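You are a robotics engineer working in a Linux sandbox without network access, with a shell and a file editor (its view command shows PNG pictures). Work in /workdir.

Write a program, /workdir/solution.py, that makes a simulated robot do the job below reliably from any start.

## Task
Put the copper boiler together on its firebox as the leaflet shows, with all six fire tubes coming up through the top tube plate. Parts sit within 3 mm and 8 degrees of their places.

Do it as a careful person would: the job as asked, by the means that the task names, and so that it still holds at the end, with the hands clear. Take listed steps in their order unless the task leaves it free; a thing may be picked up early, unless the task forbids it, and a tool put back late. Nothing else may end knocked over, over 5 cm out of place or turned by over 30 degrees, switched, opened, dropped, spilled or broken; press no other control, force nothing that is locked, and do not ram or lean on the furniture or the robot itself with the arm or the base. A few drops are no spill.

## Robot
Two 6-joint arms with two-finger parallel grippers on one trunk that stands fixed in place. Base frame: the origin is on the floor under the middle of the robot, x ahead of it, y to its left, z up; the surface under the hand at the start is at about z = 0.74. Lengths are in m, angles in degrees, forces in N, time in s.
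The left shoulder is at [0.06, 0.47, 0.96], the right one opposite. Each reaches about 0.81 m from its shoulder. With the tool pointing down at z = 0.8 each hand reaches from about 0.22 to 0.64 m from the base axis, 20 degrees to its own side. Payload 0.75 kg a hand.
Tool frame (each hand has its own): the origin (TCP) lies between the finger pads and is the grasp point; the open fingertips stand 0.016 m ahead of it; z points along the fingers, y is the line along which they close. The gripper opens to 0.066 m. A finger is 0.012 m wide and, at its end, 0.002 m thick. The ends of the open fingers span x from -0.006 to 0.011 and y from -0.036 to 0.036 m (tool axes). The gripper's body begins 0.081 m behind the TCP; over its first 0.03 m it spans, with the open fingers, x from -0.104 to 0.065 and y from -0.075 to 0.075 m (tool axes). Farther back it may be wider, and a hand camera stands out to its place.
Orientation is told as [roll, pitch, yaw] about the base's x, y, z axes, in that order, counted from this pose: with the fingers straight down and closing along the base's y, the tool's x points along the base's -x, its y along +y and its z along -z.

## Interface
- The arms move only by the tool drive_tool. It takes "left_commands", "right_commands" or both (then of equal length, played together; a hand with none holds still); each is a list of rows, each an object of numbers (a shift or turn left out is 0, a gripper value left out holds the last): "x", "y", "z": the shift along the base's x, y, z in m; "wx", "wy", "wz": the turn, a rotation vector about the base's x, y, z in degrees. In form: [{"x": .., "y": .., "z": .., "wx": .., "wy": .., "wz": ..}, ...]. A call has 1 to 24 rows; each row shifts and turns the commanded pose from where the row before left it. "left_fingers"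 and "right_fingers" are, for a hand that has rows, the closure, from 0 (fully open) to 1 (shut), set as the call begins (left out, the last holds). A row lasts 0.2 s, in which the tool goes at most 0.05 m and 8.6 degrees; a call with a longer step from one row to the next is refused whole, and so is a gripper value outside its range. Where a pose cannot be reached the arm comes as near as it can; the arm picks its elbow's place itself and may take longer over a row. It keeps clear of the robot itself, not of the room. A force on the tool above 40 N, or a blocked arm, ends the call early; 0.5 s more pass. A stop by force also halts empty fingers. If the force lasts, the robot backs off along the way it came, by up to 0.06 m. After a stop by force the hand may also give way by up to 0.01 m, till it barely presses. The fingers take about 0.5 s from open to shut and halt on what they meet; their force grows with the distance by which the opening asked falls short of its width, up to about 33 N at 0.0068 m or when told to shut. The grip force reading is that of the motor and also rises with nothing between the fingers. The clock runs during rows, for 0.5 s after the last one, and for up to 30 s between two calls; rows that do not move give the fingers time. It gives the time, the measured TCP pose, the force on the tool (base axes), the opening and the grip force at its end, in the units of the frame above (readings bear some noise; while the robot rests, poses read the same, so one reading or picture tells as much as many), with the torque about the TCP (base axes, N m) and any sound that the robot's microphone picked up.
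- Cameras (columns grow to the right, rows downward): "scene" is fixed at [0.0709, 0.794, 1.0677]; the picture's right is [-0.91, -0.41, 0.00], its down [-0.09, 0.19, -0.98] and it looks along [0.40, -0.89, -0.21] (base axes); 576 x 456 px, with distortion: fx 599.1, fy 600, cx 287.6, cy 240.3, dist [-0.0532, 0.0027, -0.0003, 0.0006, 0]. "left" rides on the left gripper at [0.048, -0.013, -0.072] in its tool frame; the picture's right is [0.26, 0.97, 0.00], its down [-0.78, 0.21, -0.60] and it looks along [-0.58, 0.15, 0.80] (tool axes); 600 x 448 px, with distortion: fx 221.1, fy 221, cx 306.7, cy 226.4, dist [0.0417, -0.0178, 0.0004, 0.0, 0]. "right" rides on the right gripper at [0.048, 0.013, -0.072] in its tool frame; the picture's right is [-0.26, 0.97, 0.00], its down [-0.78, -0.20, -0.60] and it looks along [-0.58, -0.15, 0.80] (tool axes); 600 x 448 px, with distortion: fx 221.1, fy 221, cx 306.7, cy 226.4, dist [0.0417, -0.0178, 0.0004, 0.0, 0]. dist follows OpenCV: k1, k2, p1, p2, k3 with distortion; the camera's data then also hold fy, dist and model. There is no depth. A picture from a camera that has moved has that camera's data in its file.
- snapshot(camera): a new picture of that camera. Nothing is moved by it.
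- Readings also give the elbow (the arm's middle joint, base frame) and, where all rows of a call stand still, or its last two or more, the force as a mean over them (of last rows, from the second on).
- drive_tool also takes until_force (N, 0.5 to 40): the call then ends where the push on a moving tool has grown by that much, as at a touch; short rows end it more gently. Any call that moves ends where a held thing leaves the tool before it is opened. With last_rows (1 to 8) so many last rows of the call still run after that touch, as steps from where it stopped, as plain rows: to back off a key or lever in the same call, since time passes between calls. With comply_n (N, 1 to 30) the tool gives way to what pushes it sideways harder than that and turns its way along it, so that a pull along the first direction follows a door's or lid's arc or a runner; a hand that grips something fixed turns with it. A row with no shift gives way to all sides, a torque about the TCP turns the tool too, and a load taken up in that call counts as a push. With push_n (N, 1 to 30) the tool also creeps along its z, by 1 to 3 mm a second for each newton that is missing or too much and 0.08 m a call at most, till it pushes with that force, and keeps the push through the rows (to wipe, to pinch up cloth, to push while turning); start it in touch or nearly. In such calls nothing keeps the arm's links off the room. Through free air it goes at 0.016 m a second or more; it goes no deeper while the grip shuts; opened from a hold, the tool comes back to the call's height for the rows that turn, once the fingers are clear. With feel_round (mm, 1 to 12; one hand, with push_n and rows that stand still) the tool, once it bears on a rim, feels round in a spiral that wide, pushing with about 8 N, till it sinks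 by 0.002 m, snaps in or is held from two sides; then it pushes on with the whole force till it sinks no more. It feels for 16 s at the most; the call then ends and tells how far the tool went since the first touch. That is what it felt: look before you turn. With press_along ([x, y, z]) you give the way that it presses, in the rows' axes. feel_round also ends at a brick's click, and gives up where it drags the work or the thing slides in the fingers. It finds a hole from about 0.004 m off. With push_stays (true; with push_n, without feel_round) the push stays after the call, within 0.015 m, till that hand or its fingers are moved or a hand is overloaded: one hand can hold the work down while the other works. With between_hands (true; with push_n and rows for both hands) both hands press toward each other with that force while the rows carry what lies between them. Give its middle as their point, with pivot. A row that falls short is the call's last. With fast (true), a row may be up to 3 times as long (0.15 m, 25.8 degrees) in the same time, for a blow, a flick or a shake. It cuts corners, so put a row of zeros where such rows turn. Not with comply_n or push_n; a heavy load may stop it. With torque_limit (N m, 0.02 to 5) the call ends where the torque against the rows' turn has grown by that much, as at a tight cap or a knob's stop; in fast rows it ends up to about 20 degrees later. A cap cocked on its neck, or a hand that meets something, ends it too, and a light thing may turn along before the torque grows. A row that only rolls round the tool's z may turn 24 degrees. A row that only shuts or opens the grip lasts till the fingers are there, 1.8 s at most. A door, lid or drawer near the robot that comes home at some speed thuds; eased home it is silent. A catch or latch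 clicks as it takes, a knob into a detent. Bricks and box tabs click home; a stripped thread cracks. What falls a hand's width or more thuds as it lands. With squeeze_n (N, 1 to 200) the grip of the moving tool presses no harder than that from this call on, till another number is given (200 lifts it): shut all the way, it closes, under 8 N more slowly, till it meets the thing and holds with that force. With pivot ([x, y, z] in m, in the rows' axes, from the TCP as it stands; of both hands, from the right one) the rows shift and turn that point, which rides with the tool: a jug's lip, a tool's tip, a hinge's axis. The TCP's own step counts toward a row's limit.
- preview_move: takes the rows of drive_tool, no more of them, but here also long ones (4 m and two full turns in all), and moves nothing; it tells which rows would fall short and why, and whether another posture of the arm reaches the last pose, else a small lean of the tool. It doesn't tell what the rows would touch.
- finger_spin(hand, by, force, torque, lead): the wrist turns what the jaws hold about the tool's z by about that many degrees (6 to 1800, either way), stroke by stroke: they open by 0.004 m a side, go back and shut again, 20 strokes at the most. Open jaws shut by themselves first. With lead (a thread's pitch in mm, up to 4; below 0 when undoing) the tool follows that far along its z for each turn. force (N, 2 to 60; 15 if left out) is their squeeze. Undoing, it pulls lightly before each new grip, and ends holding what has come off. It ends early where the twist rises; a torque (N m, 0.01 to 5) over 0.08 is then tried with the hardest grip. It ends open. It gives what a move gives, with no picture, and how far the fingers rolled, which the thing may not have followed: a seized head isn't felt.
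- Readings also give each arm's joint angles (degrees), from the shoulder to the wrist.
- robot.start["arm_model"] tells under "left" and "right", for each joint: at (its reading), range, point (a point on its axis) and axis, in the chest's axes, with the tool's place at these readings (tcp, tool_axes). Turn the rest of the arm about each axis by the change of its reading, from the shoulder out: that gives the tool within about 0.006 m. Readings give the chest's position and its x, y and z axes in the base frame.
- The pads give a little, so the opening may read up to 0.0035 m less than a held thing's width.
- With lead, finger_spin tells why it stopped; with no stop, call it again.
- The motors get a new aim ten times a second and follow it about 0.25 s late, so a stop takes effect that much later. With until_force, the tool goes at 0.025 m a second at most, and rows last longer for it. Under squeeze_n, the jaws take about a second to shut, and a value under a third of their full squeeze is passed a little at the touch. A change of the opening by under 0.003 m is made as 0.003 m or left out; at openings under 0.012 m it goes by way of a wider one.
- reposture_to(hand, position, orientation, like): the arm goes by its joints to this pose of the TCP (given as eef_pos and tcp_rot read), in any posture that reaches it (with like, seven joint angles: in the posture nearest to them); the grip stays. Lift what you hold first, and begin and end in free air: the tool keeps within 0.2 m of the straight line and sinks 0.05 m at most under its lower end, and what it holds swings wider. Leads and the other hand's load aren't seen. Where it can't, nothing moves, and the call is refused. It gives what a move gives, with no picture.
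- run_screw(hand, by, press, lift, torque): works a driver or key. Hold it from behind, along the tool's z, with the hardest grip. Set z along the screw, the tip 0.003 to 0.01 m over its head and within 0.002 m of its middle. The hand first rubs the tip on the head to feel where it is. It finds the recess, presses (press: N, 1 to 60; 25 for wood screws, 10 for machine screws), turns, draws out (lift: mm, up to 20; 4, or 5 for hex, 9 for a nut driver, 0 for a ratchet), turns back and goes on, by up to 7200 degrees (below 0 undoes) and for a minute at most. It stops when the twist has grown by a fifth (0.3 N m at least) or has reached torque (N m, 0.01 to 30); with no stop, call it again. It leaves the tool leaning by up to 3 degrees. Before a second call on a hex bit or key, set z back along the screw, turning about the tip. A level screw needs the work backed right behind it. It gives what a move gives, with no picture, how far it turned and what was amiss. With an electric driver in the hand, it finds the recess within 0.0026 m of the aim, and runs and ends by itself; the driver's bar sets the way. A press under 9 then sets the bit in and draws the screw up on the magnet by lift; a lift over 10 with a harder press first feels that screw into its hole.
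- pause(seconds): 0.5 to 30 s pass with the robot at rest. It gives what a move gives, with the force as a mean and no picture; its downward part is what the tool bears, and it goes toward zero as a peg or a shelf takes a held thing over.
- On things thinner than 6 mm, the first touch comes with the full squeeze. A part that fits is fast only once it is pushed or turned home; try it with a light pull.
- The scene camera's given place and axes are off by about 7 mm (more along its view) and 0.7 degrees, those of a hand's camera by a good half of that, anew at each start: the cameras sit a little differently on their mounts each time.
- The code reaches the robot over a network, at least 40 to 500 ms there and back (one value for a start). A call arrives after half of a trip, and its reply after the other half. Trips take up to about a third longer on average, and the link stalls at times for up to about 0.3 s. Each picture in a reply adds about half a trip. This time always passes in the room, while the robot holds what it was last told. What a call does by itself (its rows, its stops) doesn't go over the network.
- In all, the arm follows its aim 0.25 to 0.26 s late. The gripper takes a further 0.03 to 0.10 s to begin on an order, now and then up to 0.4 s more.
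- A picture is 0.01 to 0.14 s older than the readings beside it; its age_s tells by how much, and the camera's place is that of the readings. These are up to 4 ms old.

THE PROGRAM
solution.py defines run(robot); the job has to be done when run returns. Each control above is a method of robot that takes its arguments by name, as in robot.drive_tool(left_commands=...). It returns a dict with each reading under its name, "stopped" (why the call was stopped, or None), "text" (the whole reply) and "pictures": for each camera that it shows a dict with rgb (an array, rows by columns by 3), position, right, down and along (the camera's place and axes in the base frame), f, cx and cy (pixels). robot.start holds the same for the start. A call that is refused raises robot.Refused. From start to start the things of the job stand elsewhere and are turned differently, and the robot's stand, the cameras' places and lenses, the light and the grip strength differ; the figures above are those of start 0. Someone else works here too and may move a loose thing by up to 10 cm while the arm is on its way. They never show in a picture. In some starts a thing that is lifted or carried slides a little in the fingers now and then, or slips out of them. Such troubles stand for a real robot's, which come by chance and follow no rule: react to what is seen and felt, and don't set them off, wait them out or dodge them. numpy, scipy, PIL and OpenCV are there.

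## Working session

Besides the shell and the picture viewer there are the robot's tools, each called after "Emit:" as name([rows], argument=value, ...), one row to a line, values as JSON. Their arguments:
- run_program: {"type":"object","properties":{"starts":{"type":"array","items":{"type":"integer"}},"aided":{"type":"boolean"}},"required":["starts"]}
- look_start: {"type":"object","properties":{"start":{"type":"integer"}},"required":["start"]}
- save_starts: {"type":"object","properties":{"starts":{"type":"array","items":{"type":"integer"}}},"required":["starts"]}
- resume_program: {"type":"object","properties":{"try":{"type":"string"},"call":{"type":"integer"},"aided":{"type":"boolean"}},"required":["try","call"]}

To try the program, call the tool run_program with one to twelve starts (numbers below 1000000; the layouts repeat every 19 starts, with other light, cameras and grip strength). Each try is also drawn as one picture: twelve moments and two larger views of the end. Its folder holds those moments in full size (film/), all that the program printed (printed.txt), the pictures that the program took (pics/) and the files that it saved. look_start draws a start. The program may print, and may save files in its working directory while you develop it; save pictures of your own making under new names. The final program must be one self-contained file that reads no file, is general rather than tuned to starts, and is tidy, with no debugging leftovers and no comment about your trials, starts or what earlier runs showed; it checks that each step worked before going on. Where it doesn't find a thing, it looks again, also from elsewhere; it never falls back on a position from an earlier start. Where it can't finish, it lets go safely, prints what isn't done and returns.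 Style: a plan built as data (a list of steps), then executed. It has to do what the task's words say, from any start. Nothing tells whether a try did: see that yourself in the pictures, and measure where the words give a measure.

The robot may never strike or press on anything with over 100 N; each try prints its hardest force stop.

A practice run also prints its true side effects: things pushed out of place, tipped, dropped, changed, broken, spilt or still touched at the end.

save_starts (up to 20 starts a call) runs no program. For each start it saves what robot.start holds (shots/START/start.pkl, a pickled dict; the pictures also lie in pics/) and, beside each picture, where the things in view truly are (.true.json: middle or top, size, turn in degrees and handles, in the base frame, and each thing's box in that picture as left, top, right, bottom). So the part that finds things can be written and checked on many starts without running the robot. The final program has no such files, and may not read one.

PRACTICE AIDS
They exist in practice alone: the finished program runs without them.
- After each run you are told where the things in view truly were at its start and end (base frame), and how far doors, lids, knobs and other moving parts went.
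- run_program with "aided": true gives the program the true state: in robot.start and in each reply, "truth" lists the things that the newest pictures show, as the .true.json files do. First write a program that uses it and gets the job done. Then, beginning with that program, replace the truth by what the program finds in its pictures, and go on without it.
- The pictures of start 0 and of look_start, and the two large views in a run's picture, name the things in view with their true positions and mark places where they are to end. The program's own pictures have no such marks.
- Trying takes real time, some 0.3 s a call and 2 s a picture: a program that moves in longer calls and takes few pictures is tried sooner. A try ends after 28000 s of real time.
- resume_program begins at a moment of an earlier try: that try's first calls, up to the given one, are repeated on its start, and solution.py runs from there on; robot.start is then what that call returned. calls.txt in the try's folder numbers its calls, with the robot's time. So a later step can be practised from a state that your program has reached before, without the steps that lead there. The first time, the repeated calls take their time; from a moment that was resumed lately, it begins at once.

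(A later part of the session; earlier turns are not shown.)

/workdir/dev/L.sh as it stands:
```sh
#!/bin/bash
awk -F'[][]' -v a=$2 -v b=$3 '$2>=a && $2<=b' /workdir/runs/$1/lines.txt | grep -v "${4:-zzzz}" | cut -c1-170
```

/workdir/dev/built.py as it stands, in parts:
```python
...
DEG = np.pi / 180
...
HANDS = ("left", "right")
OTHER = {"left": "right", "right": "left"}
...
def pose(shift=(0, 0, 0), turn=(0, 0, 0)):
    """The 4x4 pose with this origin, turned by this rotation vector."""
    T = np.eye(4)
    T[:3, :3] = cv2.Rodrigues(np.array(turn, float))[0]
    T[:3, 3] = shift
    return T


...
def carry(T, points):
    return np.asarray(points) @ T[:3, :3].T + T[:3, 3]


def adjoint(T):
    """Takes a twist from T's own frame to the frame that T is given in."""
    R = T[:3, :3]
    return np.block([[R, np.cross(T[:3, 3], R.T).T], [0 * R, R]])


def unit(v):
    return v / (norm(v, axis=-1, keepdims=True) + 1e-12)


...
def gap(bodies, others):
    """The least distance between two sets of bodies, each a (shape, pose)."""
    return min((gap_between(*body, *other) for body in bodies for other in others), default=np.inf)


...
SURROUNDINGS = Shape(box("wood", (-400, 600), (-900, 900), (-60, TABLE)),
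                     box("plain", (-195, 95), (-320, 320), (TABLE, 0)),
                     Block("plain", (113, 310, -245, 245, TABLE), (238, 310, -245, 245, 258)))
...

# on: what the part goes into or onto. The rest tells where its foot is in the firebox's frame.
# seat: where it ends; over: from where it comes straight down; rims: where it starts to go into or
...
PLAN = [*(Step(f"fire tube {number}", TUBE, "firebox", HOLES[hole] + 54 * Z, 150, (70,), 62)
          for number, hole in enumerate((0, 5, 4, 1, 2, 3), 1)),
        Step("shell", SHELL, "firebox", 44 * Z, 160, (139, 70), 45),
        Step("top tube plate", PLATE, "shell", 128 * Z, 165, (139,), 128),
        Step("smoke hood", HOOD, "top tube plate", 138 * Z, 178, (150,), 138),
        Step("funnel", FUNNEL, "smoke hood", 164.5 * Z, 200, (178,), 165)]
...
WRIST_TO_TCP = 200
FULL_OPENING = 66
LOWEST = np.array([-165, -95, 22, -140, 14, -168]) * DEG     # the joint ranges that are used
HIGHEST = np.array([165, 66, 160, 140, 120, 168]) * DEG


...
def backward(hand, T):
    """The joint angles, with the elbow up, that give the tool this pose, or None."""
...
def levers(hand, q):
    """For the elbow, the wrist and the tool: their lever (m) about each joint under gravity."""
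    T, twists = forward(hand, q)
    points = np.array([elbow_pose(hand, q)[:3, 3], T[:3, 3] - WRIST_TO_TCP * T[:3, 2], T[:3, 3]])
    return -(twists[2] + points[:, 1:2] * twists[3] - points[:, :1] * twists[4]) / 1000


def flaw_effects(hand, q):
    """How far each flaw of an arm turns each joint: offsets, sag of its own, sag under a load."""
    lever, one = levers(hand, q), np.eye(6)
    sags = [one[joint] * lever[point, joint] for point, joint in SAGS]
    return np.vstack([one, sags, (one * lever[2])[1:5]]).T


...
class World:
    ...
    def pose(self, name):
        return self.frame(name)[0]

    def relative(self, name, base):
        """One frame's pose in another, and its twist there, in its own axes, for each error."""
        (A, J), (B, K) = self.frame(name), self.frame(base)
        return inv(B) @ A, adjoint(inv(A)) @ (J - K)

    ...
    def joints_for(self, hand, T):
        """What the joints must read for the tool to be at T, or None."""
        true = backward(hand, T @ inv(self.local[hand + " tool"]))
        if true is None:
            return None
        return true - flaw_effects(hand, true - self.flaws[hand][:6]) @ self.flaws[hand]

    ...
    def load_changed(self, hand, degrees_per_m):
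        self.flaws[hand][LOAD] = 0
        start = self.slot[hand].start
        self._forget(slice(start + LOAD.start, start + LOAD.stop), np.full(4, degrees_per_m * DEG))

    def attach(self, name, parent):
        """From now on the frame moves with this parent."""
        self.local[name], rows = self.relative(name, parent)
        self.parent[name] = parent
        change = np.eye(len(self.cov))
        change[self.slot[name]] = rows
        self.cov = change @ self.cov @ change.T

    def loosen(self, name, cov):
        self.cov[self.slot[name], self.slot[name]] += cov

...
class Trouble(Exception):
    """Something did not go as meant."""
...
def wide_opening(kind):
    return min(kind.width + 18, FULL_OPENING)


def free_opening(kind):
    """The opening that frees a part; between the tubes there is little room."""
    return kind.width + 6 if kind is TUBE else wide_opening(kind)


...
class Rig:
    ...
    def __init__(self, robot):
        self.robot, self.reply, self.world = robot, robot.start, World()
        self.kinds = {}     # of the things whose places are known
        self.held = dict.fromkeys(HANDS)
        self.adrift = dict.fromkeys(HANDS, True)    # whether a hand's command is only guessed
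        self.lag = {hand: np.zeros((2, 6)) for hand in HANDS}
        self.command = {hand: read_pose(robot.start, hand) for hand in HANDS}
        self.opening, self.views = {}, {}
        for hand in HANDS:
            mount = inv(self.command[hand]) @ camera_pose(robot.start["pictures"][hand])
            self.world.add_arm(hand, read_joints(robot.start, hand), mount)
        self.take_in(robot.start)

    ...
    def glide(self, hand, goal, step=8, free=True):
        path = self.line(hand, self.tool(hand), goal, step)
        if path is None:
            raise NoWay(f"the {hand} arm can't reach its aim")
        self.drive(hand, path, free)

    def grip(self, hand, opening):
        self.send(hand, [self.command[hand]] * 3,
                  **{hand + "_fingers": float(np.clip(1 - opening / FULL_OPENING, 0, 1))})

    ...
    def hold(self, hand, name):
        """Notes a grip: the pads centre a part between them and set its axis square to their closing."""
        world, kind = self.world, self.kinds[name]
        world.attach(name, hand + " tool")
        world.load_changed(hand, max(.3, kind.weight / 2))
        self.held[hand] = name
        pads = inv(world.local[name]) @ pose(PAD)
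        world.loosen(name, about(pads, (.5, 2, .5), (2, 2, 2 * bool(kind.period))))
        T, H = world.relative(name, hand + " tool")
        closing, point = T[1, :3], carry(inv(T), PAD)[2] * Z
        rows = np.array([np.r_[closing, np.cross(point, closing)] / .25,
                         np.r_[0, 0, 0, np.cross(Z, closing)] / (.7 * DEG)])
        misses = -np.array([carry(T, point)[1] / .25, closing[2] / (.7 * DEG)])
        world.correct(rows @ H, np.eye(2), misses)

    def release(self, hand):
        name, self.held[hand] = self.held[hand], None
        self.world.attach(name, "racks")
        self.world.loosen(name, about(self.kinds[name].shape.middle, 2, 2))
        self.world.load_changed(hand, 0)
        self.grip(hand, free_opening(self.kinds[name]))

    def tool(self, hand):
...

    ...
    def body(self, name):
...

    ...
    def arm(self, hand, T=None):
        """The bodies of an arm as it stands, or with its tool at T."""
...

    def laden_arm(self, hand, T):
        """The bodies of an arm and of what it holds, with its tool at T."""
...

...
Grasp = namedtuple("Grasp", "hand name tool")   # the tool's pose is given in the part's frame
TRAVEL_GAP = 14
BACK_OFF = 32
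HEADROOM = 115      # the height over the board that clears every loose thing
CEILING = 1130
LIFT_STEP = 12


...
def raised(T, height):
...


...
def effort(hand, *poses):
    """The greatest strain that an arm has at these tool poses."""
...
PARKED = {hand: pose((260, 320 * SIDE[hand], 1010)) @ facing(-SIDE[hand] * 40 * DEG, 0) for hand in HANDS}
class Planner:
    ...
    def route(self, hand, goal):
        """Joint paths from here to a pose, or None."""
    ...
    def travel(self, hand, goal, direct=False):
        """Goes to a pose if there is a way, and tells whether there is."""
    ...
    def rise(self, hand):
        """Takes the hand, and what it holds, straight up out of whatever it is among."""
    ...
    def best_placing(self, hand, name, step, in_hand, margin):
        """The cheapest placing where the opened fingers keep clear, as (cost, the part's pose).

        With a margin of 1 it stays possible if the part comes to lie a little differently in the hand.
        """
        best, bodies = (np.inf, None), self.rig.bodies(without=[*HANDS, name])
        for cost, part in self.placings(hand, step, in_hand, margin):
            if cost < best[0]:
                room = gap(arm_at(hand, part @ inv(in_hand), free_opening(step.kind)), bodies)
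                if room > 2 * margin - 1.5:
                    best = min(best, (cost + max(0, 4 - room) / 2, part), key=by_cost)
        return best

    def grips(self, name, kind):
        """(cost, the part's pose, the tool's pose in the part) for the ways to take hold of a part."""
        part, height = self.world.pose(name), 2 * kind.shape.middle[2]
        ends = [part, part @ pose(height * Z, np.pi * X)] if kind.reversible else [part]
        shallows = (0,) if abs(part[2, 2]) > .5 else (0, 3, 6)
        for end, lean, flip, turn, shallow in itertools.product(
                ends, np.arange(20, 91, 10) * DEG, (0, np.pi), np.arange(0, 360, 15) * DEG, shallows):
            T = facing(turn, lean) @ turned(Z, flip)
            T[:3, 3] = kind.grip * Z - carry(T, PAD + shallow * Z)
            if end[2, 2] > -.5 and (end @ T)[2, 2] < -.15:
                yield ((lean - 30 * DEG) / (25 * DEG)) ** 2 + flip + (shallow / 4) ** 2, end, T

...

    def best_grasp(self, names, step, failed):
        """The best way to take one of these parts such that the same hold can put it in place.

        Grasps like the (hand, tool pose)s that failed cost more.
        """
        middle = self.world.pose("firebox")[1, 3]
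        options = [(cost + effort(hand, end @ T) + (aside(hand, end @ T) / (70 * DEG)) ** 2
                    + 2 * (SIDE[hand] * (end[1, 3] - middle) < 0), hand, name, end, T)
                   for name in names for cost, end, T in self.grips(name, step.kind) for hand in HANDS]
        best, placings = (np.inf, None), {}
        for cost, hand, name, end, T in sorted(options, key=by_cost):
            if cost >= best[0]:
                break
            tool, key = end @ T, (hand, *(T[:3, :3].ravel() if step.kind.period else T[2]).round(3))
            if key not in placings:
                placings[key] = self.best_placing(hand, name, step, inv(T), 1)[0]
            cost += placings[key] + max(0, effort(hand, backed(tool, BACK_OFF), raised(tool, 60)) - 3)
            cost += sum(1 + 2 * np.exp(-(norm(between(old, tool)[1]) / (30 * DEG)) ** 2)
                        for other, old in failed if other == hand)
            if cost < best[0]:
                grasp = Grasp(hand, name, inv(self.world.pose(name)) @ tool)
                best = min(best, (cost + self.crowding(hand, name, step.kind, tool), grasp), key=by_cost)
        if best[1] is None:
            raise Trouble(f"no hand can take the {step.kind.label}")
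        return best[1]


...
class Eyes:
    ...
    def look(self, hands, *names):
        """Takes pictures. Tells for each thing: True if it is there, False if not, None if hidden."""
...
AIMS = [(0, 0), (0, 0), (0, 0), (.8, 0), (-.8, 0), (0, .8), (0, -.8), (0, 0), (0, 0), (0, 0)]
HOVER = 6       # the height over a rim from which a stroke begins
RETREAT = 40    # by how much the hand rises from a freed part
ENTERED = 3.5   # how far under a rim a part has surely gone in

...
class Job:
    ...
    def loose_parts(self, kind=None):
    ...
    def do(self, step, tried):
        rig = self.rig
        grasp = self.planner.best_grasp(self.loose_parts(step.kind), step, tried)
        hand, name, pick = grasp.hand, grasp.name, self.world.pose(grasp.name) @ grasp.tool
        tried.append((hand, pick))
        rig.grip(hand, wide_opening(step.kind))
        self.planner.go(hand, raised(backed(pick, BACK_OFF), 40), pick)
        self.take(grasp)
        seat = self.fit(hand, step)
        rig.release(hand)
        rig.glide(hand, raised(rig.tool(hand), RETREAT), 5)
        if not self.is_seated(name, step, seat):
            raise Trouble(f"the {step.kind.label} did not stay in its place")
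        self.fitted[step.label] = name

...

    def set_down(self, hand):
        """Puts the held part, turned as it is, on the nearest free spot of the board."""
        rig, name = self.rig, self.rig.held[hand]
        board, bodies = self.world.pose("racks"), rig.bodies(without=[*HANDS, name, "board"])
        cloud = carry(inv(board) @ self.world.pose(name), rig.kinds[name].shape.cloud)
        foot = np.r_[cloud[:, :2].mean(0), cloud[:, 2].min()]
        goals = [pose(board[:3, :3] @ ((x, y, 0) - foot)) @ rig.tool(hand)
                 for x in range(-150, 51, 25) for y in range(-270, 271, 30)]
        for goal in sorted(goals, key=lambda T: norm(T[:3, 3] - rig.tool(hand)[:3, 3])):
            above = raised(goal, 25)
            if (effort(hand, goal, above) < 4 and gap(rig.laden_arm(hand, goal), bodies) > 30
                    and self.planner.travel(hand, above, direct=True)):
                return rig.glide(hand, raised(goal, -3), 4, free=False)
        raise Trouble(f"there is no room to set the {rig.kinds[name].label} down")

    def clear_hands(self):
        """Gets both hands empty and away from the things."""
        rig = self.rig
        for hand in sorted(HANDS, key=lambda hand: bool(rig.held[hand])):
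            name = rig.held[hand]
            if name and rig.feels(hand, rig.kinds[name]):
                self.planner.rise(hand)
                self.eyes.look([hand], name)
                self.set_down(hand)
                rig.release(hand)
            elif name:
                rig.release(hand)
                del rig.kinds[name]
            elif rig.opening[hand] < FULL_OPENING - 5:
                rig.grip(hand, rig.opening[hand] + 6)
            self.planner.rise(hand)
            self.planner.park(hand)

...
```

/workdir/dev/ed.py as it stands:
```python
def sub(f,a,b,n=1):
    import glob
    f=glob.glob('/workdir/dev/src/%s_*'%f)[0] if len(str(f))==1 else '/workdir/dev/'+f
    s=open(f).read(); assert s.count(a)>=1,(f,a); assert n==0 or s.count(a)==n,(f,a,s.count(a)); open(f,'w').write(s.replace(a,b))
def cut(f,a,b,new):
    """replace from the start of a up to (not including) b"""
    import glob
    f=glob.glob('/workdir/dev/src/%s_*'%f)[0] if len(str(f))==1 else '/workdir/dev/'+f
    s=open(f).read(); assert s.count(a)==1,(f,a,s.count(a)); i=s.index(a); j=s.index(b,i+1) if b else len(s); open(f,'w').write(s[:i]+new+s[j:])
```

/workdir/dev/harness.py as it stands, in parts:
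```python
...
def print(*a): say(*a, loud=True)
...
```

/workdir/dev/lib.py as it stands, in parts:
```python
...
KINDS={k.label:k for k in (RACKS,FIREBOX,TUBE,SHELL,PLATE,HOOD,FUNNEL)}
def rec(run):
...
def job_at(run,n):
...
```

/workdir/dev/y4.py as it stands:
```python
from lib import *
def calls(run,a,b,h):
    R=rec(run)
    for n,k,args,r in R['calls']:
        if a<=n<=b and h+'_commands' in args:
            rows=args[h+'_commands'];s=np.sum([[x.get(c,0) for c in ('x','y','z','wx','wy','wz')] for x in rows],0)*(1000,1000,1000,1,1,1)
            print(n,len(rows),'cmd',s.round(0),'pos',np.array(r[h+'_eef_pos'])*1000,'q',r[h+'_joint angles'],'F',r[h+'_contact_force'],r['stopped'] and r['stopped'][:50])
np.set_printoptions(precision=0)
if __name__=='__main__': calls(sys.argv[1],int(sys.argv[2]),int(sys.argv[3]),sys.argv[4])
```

```bash
cd /workdir/dev; cat > y5.py <<'E'
from lib import *
out=[]
for d in sorted(glob.glob('/workdir/runs/01[789]_start*')+glob.glob('/workdir/runs/02[01]_start*')):
    R=rec(os.path.basename(d));kinds={}
    for L in R['looks']: kinds.update(L['names'])
    for m in R['moves']:
        P=np.vstack([m['q0'],m['path']]);w=KINDS[kinds[m['held']]].weight if m['held'] else 0
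        up=[i for i in range(len(P)-1) if P[i+1,1]<P[i,1]-1e-4]
        if not up or P[up[0],1]-P[-1,1]<.7*DEG: continue
        lv=max((levers(m['hand'],P[i])[:,1] for i in up[:3]),key=lambda l:l[2])
        miss=(m['q1'][1]-P[-1,1])/DEG if 'q1' in m else 99
        out.append((lv[2],lv[1],lv[0],w,miss,(P[up[0],1]-P[-1,1])/DEG,os.path.basename(d),m['n'],m['hand']))
pickle.dump(out,open('lifts.pkl','wb'))
for w0,w1 in ((0,.01),(.01,1),(1,3)):
    print('weight',w0,w1)
    o=sorted([x for x in out if w0<=x[3]<w1],key=lambda x:-(x[0]+x[1]))
    for x in o[:14]: print('  tool %.3f wrist %.3f elbow %.3f w %.2f miss %.2f of %.1f %s %d %s'%x)
E
OMP_NUM_THREADS=1 python3 y5.py
```

```text
weight 0 0.01
  tool 0.743 wrist 0.584 elbow 0.296 w 0.00 miss 0.10 of 83.6 019_start7 302 left
  tool 0.732 wrist 0.588 elbow 0.294 w 0.00 miss -0.01 of 82.9 021_start55 334 left
  tool 0.730 wrist 0.579 elbow 0.285 w 0.00 miss -0.05 of 30.8 017_start8 306 left
  tool 0.730 wrist 0.577 elbow 0.289 w 0.00 miss 0.22 of 3.1 019_start27 265 left
  tool 0.729 wrist 0.578 elbow 0.289 w 0.00 miss 0.09 of 3.1 018_start8 257 left
  tool 0.729 wrist 0.578 elbow 0.289 w 0.00 miss 0.09 of 3.1 017_start8 301 left
  tool 0.730 wrist 0.577 elbow 0.284 w 0.00 miss 0.38 of 76.1 019_start27 281 left
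  tool 0.729 wrist 0.578 elbow 0.285 w 0.00 miss -0.03 of 0.7 018_start8 273 left
  tool 0.729 wrist 0.578 elbow 0.283 w 0.00 miss 0.16 of 51.9 018_start8 274 left
  tool 0.720 wrist 0.577 elbow 0.281 w 0.00 miss 0.30 of 63.1 020_start51 22 right
  tool 0.720 wrist 0.574 elbow 0.283 w 0.00 miss -0.16 of 75.2 020_start40 370 left
  tool 0.720 wrist 0.571 elbow 0.277 w 0.00 miss -0.16 of 2.0 021_start46 243 left
  tool 0.720 wrist 0.571 elbow 0.273 w 0.00 miss -0.04 of 71.1 021_start46 247 left
  tool 0.719 wrist 0.572 elbow 0.277 w 0.00 miss 0.00 of 1.9 019_start27 159 left
weight 0.01 1
  tool 0.691 wrist 0.565 elbow 0.268 w 0.15 miss 0.17 of 1.4 019_start7 210 left
  tool 0.691 wrist 0.564 elbow 0.267 w 0.15 miss 0.02 of 1.3 020_start45 206 left
  tool 0.691 wrist 0.565 elbow 0.269 w 0.15 miss -0.13 of 0.9 019_start7 225 left
  tool 0.701 wrist 0.546 elbow 0.247 w 0.30 miss -0.03 of 0.8 018_start7 373 left
  tool 0.700 wrist 0.546 elbow 0.247 w 0.30 miss 0.04 of 1.1 018_start7 363 left
  tool 0.700 wrist 0.546 elbow 0.247 w 0.30 miss 0.20 of 1.2 018_start7 383 left
  tool 0.699 wrist 0.545 elbow 0.247 w 0.30 miss 0.06 of 0.7 018_start7 352 left
  tool 0.699 wrist 0.545 elbow 0.246 w 0.30 miss -0.14 of 0.8 018_start7 413 left
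  tool 0.699 wrist 0.544 elbow 0.245 w 0.30 miss 0.02 of 1.0 018_start7 487 left
  tool 0.697 wrist 0.545 elbow 0.248 w 0.30 miss -0.14 of 1.3 018_start7 496 left
  tool 0.668 wrist 0.568 elbow 0.269 w 0.15 miss 0.36 of 1.0 017_start3 239 left
  tool 0.694 wrist 0.540 elbow 0.240 w 0.30 miss 0.23 of 19.1 018_start7 446 left
  tool 0.665 wrist 0.569 elbow 0.279 w 0.30 miss -0.29 of 1.7 019_start27 342 right
  tool 0.664 wrist 0.570 elbow 0.282 w 0.30 miss 0.01 of 50.9 018_start8 336 right
weight 1 3
  tool 0.724 wrist 0.596 elbow 0.298 w 2.00 miss 99.00 of 8.9 021_start46 357 right
  tool 0.723 wrist 0.595 elbow 0.297 w 2.00 miss 99.00 of 9.2 021_start46 360 right
  tool 0.727 wrist 0.591 elbow 0.296 w 2.00 miss 99.00 of 2.4 021_start46 363 right
  tool 0.720 wrist 0.595 elbow 0.297 w 2.00 miss 99.00 of 7.6 021_start46 369 right
  tool 0.718 wrist 0.590 elbow 0.293 w 2.00 miss 99.00 of 2.3 021_start46 355 right
  tool 0.713 wrist 0.594 elbow 0.295 w 2.00 miss 99.00 of 5.6 021_start46 373 right
  tool 0.721 wrist 0.586 elbow 0.291 w 2.00 miss 99.00 of 4.3 021_start46 365 right
  tool 0.723 wrist 0.582 elbow 0.294 w 2.00 miss 99.00 of 2.8 021_start46 352 right
  tool 0.714 wrist 0.591 elbow 0.292 w 2.00 miss 3.33 of 1.5 021_start46 367 right
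  tool 0.720 wrist 0.583 elbow 0.292 w 2.00 miss 99.00 of 6.5 021_start46 353 right
  tool 0.717 wrist 0.585 elbow 0.292 w 2.00 miss 99.00 of 5.4 021_start46 354 right
  tool 0.705 wrist 0.587 elbow 0.291 w 2.00 miss 5.02 of 3.1 021_start46 371 right
  tool 0.646 wrist 0.537 elbow 0.272 w 2.00 miss -0.51 of 6.7 021_start41 401 right
  tool 0.646 wrist 0.537 elbow 0.280 w 2.00 miss 0.13 of 3.4 021_start41 398 right
```

```bash
cd /workdir/dev; ./L.sh 021_start48 62 92 | cut -c1-150; python3 y4.py 021_start48 70 84 right;  echo; ./L.sh 021_start55 145 160 look | cut -c1-150; ./L.sh 021_start55 285 375 look| cut -c1-150;  ./L.sh 020_start38 412 470 look| cut -c1-150
```

```text
[62]   look r firebx:0.06/157 rackss:0.85/13 fire 3:1.00/53
[68] at [ -1.0  -0.5 150.2]
[70]   look l firebx:0.10/206 rackss:0.98/59 fire 3:0.98/54 | r firebx:0.02/146 rackss:0.98/41 fire 3:0.92/53
[70] fire tube 1: the firebox is not where it was.
[75]   look r firebx:0.01/142 rackss:0.93/44 fire 3:0.94/53
[81] !! heard: thud, thud
[83] route left 1
[84] route right 1
[87]   JOLT fire tube #5 left [0.81, 0.96]
[87]   JOLT fire tube #6 left [0.91, 1.0]
[87]   JOLT shell #7 left [0.7, 0.88]
[87]   look l firebx:0.06/128 rackss:0.88/26 fire 1:- fire 2:- fire 3:- fire 4:0.79/24 fire 5:0.96/49 fire 6:1.00/55 shell7:0.88/50 funne8:1.00/26 top
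[90]   look l firebx:0.06/246 rackss:1.00/53
[92]   look l firebx:0.09/260 rackss:0.98/63
76 24 cmd [ -38. -115. -113.    1.   -0.   -0.] pos [288. -54. 869.] q [59.8, 20.9, 0.0, 101.1, 5.4, 41.4, -11.1] F [3.8, 7.2, -2.2] None
77 2 cmd [-0.  1. -7. -1.  0.  0.] pos [288. -53. 869.] q [59.8, 20.9, 0.0, 101.1, 5.4, 41.2, -11.1] F [1.4, 1.7, -0.3] None
78 5 cmd [  0.   0. -12.  -0.  -0.  -0.] pos [288. -55. 856.] q [59.8, 22.0, 0.0, 102.2, 5.5, 39.2, -11.2] F [0.4, 1.3, -0.3] None
79 11 cmd [  1.   1. -28.   0.  -0.  -0.] pos [292. -47. 845.] q [59.9, 23.7, 0.0, 102.6, 5.6, 34.7, -11.1] F [-3.0, -4.4, 8.2] None
80 3 cmd [ 0.  0.  0.  0.  0.  0.] pos [291. -49. 839.] q [59.8, 24.4, 0.0, 102.6, 6.0, 35.0, -12.0] F [-0.7, -1.0, 0.9] None
81 8 cmd [ 0.  3. 57.  1. -1.  0.] pos [291. -48. 886.] q [59.8, 19.6, 0.0, 99.8, 5.3, 42.5, -11.2] F [-2.1, -2.5, -0.8] None
82 24 cmd [ -42. -282.  116.  -18.   13.  -29.] pos [ 252. -326. 1010.] q [36.0, -19.7, 0.0, 119.8, 0.8, 82.9, -2.7] F [4.2, 4.8, 0.7] None
83 2 cmd [ 2.  2. -2. -0.  0.  0.] pos [ 252. -327. 1010.] q [36.1, -19.7, 0.0, 119.8, 0.8, 83.0, -2.7] F [0.7, -0.2, 1.4] None

[145] fire tube 2: the fire tube has left the fingers.
[148] route left 1
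[149] route right 1
[155] is_there shell #7 T
[160] is_there smoke hood #10 T
[285] take fire tube #11 right lean 100
[288]   JOLT firebox right [0.67, 0.75]
[294] hold 7.8 [-8.5  1.2  6.8]
[296]   JOLT fire tube #11 right [0.41, 0.67]
[296] fire tube 6: the fire tube can't be fitted as it is held.
[307] route left 1
[308] route right 1
[315] is_there firebox T
[321] is_there shell #7 T
[334] is_there top tube plate #9 F
[339] is_there smoke hood #10 T
[340] find top tube plate #12 left F
[341] find top tube plate #12 right F
[344] find top tube plate #12 left F
[347] find top tube plate #12 right T [ 340.1 -296.5  760.4] tilt 1
[349] is_there top tube plate #12 T
[349] STEP fire tube 6
[351] take fire tube #11 right lean 130
[356] fire tube 6: the right arm can't reach its aim.
[360] route left 1
[361] route right 1
[367] is_there shell #7 T
[372] is_there smoke hood #10 T
[372] STEP fire tube 6
[374] take fire tube #11 right lean 80
[412] DROP funnel 92.4
[413] !! heard: thud
[415] funnel: the funnel has left the fingers.
[421] route left 1
[422] route right 1
[429] is_there firebox T
[430] find funnel #13 left T [ 380.2  307.5  777.6] tilt 0
[435] is_there funnel #13 T
[435] STEP funnel
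[437] take funnel #13 left lean 40
[444] hold 21.7 [-0.3  0.3 42.3]
[451] at [ -2.9  -2.3 204.6]
[453]   JOLT funnel #13 left [0.31, 0.93]
[453] seen [  9.3 -14.7 198.2]
[453] funnel: the left arm can't reach its aim.
[464] route left 1
[465] route right 1
```

```bash
cd /workdir/dev; cat > e5.py <<'E'
from ed import *
cut(3,'''    def attach(''','''    def loosen(''','''    def attach(self, name, parent, offset=pose()):
        """From now on the frame moves with this parent. It may be laid anew in its body."""
        T, rows = self.relative(name, parent)
        self.parent[name], self.local[name] = parent, T @ offset
        change = np.eye(len(self.cov))
        change[self.slot[name]] = adjoint(inv(offset)) @ rows
        self.cov = change @ self.cov @ change.T

''')
sub(3,'''def flaw_effects(''','''def can_lift(hand, T, weight):
    """Whether the shoulder is strong enough to raise the arm with this load from a tool pose."""
    return levers(hand, backward(hand, T))[:, 1] @ (ARM_WEIGHTS + weight * Z) < SHOULDER_TORQUE


def flaw_effects(''')
sub(3,'''FULL_OPENING = 66
''','''FULL_OPENING = 66
ARM_WEIGHTS = np.array([7.5, 9.5, 4.9])     # N, lumped at the elbow, the wrist and the tool
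SHOULDER_TORQUE = 12                        # N m
''')
sub(2,'''# on: what the part goes''','''
def upended(kind):
    """The pose, in a reversible part, of the same part counted from its other end."""
    return pose(2 * kind.shape.middle[2] * Z, np.pi * X)


# on: what the part goes''')
sub(5,'''        world.attach(name, hand + " tool")
        world.load_changed(hand, max(.3, kind.weight / 2))
        self.held[hand] = name
''','''        by_foot = kind.reversible and world.relative(hand + " tool", name)[0][2, 3] < kind.shape.middle[2]
        world.attach(name, hand + " tool", upended(kind) if by_foot else pose())
        world.load_changed(hand, max(.3, kind.weight / 2))
        self.held[hand], self.taken_at[hand] = name, world.relative(name, "racks")[0]
''')
sub(5,'''        self.opening, self.views = {}, {}
''','''        self.opening, self.views, self.taken_at = {}, {}, {}
''')
sub(5,'''    def release(self, hand):''','''    def release(self, hand, opening):''')
sub(5,'''        self.grip(hand, free_opening(self.kinds[name]))''','''        self.grip(hand, opening)''')
sub(6,'''        part, height = self.world.pose(name), 2 * kind.shape.middle[2]
        ends = [part, part @ pose(height * Z, np.pi * X)] if kind.reversible else [part]
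''','''        part = self.world.pose(name)
        ends = [part, part @ upended(kind)] if kind.reversible else [part]
''')
sub(6,'''            if cost < best[0]:
                grasp = Grasp(''','''            if cost < best[0] and can_lift(hand, tool, step.kind.weight):
                grasp = Grasp(''')
sub(6,'''    def best_grasp(''','''    def resting_places(self, hand):
        """Tool poses that rest the held part on a free spot of the board, the way it was found.

        Those with much room around come first, and among them those near where it was taken.
        """
        rig, name = self.rig, self.rig.held[hand]
        kind, old = rig.kinds[name], rig.taken_at[hand]
        level = unit(old[:3, 2] * ((0, 0, 1) if old[2, 2] > .5 else (1, 1, 0)))
        rest = pose(turn=np.cross(old[:3, 2], level)) @ pose(-carry(old, kind.shape.middle)) @ old
        height = -carry(rest, kind.shape.cloud)[:, 2].min()
        bodies = rig.bodies(without=[*HANDS, name, "board"])
        spots = sorted(BOARD_SPOTS, key=lambda spot: norm(spot - old[:2, 3]))
        for room, turn, spot in itertools.product((30, 10), (0, 40, -40, 80, -80), spots):
            part = self.world.pose("racks") @ pose((*spot, height), turn * DEG * Z) @ rest
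            T = part @ inv(self.world.local[name])
            if (effort(hand, T, raised(T, RETREAT)) < 6 and can_lift(hand, T, kind.weight)
                    and gap(rig.laden_arm(hand, T), bodies) > room
                    and gap(rig.arm(hand, T), [(SURROUNDINGS, self.world.pose("racks"))]) > -2):
                yield T

    def best_grasp(''')
sub(6,'''BACK_OFF = 32
HEADROOM = 115      # the height over the board that clears every loose thing
CEILING = 1130
LIFT_STEP = 12
''','''BACK_OFF = 32       # from how far the hand comes in along its fingers
RETREAT = 40        # by how much it rises from a freed part
HEADROOM = 115      # the height over the board that clears every loose thing
CEILING = 1130
LIFT_STEP = 12
BOARD_SPOTS = [np.array([x, y]) for x in range(-150, 51, 25) for y in range(-270, 271, 30)]
''')
sub(8,'''HOVER = 6       # the height over a rim from which a stroke begins
RETREAT = 40    # by how much the hand rises from a freed part
''','''HOVER = 6       # the height over a rim from which a stroke begins
''')
cut(8,'''    def set_down(''','''    def clear_hands(''','''    def set_down(self, hand):
        """Puts the held part on the board."""
        rig, name = self.rig, self.rig.held[hand]
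        self.planner.rise(hand)
        self.eyes.look([hand], name)
        for goal in itertools.islice(self.planner.resting_places(hand), 12):
            if self.planner.travel(hand, raised(goal, 25)):
                rig.glide(hand, raised(goal, -3), 4, free=False)
                return rig.release(hand, wide_opening(rig.kinds[name]))
        raise Trouble(f"there is no room to set the {rig.kinds[name].label} down")

''')
sub(8,'''                self.planner.rise(hand)
                self.eyes.look([hand], name)
                self.set_down(hand)
                rig.release(hand)
            elif name:
                rig.release(hand)
                del rig.kinds[name]''','''                self.set_down(hand)
            elif name:
                rig.release(hand, free_opening(rig.kinds.pop(name)))''')
sub(8,'''        rig.release(hand)
        rig.glide(hand, raised(rig.tool(hand), RETREAT), 5)''','''        rig.release(hand, free_opening(step.kind))
        rig.glide(hand, raised(rig.tool(hand), RETREAT), 5)''')
sub(8,'''                rig.release(hand, free_opening(rig.kinds.pop(name)))''','''                rig.release(hand, free_opening(rig.kinds[name]))
                del rig.kinds[name]''')
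E
python3 e5.py; cat > y6.py <<'E'
from lib import *
# resting places for each part, as held, for each layout
seen={}
for d in sorted(glob.glob('/workdir/runs/01[789]_start*')): seen[int(d.split('start')[1])%19]=os.path.basename(d)
for l in sorted(seen):
    out='%2d'%l
    for st in (PLAN[0],PLAN[3],*PLAN[6:]):
        job=job_at(seen[l],0);rig,w,pl=job.rig,job.world,job.planner
        g=pl.best_grasp(job.loose_parts(st.kind),st,[]);h=g.hand
        w.joints[OTHER[h]]=w.joints_for(OTHER[h],PARKED[OTHER[h]])
        T=w.pose(g.name)@g.tool;w.joints[h]=w.joints_for(h,T);rig.opening[h]=st.kind.width;rig.hold(h,g.name)
        w.joints[h]=w.joints_for(h,raised(T,60));t=time.time();k=None
        for i,goal in enumerate(itertools.islice(pl.resting_places(h),12)):
            if pl.route(h,raised(goal,25)): k=(i,norm(goal[:2,3]-T[:2,3]));break
        out+=' | %s %s %.1fs'%(st.label[:4],k and '%d %3.0f'%k,time.time()-t)
    print(out,flush=True)
E
OMP_NUM_THREADS=1 python3 y6.py
```

```text
Traceback (most recent call last):
  File "/workdir/dev/y6.py", line 1, in <module>
    from lib import *
  File "/workdir/dev/lib.py", line 6, in <module>
    from built import *
  File "/workdir/dev/built.py", line 409, in <module>
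    class World:
  File "/workdir/dev/built.py", line 487, in World
    def attach(self, name, parent, offset=pose()):
                                          ~~~~^^
TypeError: World.pose() missing 2 required positional arguments: 'self' and 'name'
```

```bash
cd /workdir/dev; sed -i 's/def attach(self, name, parent, offset=pose()):/def attach(self, name, parent, offset=np.eye(4)):/' src/3_world.py; OMP_NUM_THREADS=1 python3 y6.py
```

```text
 0 | fire 0  76 0.1s | fire 0  76 0.1s | shel 0  28 0.0s | top  0   4 0.0s | smok 0  26 0.0s | funn 0  76 0.0s
 1 | fire 0  75 0.1s | fire 0  78 0.2s | shel 0  29 0.0s | top  0  64 0.1s | smok 0  31 0.0s | funn 0  44 0.1s
 2 | fire 0 109 0.3s | fire 0 109 0.3s | shel 0  30 0.1s | top  0  45 0.1s | smok 0  16 0.0s | funn 0 115 3.1s
 3 | fire 0  78 0.1s | fire 0  78 0.2s | shel 0  76 0.0s | top  0   6 0.0s | smok 0  97 0.1s | funn 0  83 0.0s
 4 | fire 0  75 0.1s | fire 0  75 0.1s | shel 0 195 0.4s | top  0  44 0.0s | smok 0  30 0.0s | funn 0  36 0.1s
 5 | fire 0  75 0.1s | fire 0  75 0.1s | shel 0  75 0.1s | top  0  45 0.1s | smok 0  78 0.1s | funn 0  47 0.0s
 6 | fire 0  80 0.2s | fire 0  80 0.2s | shel 0  10 0.0s | top  0   4 0.0s | smok 0  72 0.0s | funn 0  45 0.0s
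 7 | fire 0  75 0.1s | fire 0  75 0.1s | shel 0  64 0.1s | top  0  69 0.1s | smok 0  18 0.0s | funn 0  31 0.1s
 8 | fire 0  75 0.1s | fire 0  75 0.1s | shel 0   7 0.0s | top  0   7 0.0s | smok 0  25 0.0s | funn 0  19 0.1s
 9 | fire 0  80 0.2s | fire 0  80 0.2s | shel 0  44 0.1s | top  0  13 0.0s | smok 0  33 0.0s | funn 0  68 1.0s
10 | fire 0  75 0.2s | fire 0  75 0.1s | shel 0  16 0.0s | top  0  70 0.1s | smok 0  19 0.0s | funn 0  36 2.5s
11 | fire 0  75 0.2s | fire 0  75 0.2s | shel 0  36 0.0s | top  0  13 0.0s | smok 0  30 0.0s | funn 0  83 0.0s
12 | fire 0  75 0.1s | fire 0  75 0.1s | shel 0  37 0.0s | top  0  44 0.0s | smok 0  35 0.0s | funn 0   9 0.0s
13 | fire 0  75 0.1s | fire 0  75 0.1s | shel 0 173 0.3s | top  0  13 0.0s | smok 0  64 0.0s | funn 0  11 0.0s
14 | fire 0  80 0.2s | fire 0  76 0.1s | shel 0  12 0.0s | top  0  91 0.1s | smok 0 120 0.3s | funn 0  35 1.0s
15 | fire 0  88 0.2s | fire 0  88 0.2s | shel 0   9 0.0s | top  0  65 0.5s | smok 0  71 0.1s | funn 0 151 0.1s
16 | fire 0  92 0.2s | fire 0  92 0.2s | shel 0  41 0.0s | top  0  32 0.0s | smok 0  18 0.0s | funn 0  86 0.1s
17 | fire 0  92 0.3s | fire 0  92 0.3s | shel 0  21 0.0s | top  0   8 0.0s | smok 0  10 0.0s | funn 0 104 0.1s
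18 | fire 0  75 0.2s | fire 0  75 0.2s | shel 0  22 0.0s | top  0  18 0.0s | smok 0  26 0.0s | funn 0  13 0.0s
```

```bash
cd /workdir/dev; rm -rf src_pre; cp -r src src_pre; awk 'length>100 {printf "%s:%d:%d\n", FILENAME, FNR, length}' src/*.py | cut -c5- | tr '\n' ' '; python3 - <<'E'
import ast,glob,re,collections
src=''.join(open(f).read() for f in sorted(glob.glob('src/*.py')))
t=ast.parse(src);names=collections.Counter(re.findall(r'[A-Za-z_]\w*',src))
for n in ast.walk(t):
    if isinstance(n,(ast.FunctionDef,ast.ClassDef)) and names[n.name]<2: print('unused',n.name)
    if isinstance(n,ast.FunctionDef):
        st={x.id for x in ast.walk(n) if isinstance(x,ast.Name) and isinstance(x.ctx,ast.Store)}|{a.arg for a in n.args.args}
        ld={x.id for x in ast.walk(n) if isinstance(x,ast.Name) and isinstance(x.ctx,ast.Load)}
        if st-ld-{'_','self'}: print(n.name,st-ld-{'_','self'})
for n in t.body:
    if isinstance(n,ast.Assign):
        for x in ast.walk(n.targets[0]):
            if isinstance(x,ast.Name) and names[x.id]<2: print('unused',x.id)
    if isinstance(n,(ast.Import,ast.ImportFrom)):
        for a in n.names:
            if names[a.asname or a.name]<2: print('unused import',a.name)
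E
```

```text
2_shapes.py:106:101 2_shapes.py:195:105 2_shapes.py:204:114 3_world.py:18:108 3_world.py:44:101 3_world.py:88:101 3_world.py:141:106 4_vision.py:55:101 4_vision.py:58:103 4_vision.py:66:108 4_vision.py:131:101 4_vision.py:146:105 4_vision.py:162:103 4_vision.py:179:105 4_vision.py:184:101 4_vision.py:206:112 4_vision.py:216:103 4_vision.py:235:116 4_vision.py:243:114 4_vision.py:244:103 5_rig.py:41:101 5_rig.py:61:104 5_rig.py:116:109 5_rig.py:124:107 5_rig.py:147:103 5_rig.py:149:105 5_rig.py:167:105 5_rig.py:169:106 5_rig.py:225:107 5_rig.py:240:107 5_rig.py:256:105 5_rig.py:265:103 5_rig.py:278:110 5_rig.py:288:105 5_rig.py:291:109 6_moves.py:45:106 6_moves.py:56:106 6_moves.py:65:104 6_moves.py:72:101 6_moves.py:73:111 6_moves.py:91:101 6_moves.py:97:105 6_moves.py:101:105 6_moves.py:109:101 6_moves.py:112:109 6_moves.py:125:103 6_moves.py:143:111 6_moves.py:160:104 6_moves.py:164:108 6_moves.py:168:102 6_moves.py:177:101 6_moves.py:187:105 6_moves.py:205:103 6_moves.py:216:103 6_moves.py:221:102 6_moves.py:232:103 6_moves.py:233:107 6_moves.py:265:103 6_moves.py:273:102 6_moves.py:278:105 7_eyes.py:5:107 7_eyes.py:22:101 7_eyes.py:28:102 7_eyes.py:58:105 7_eyes.py:61:111 7_eyes.py:63:111 7_eyes.py:70:104 7_eyes.py:85:102 8_job.py:27:103 8_job.py:51:103 8_job.py:72:101 8_job.py:106:102 8_job.py:140:106 8_job.py:148:101 8_job.py:150:106 8_job.py:151:105 8_job.py:155:104 8_job.py:158:101 8_job.py:162:106 8_job.py:215:102 edges {'eye'}
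```

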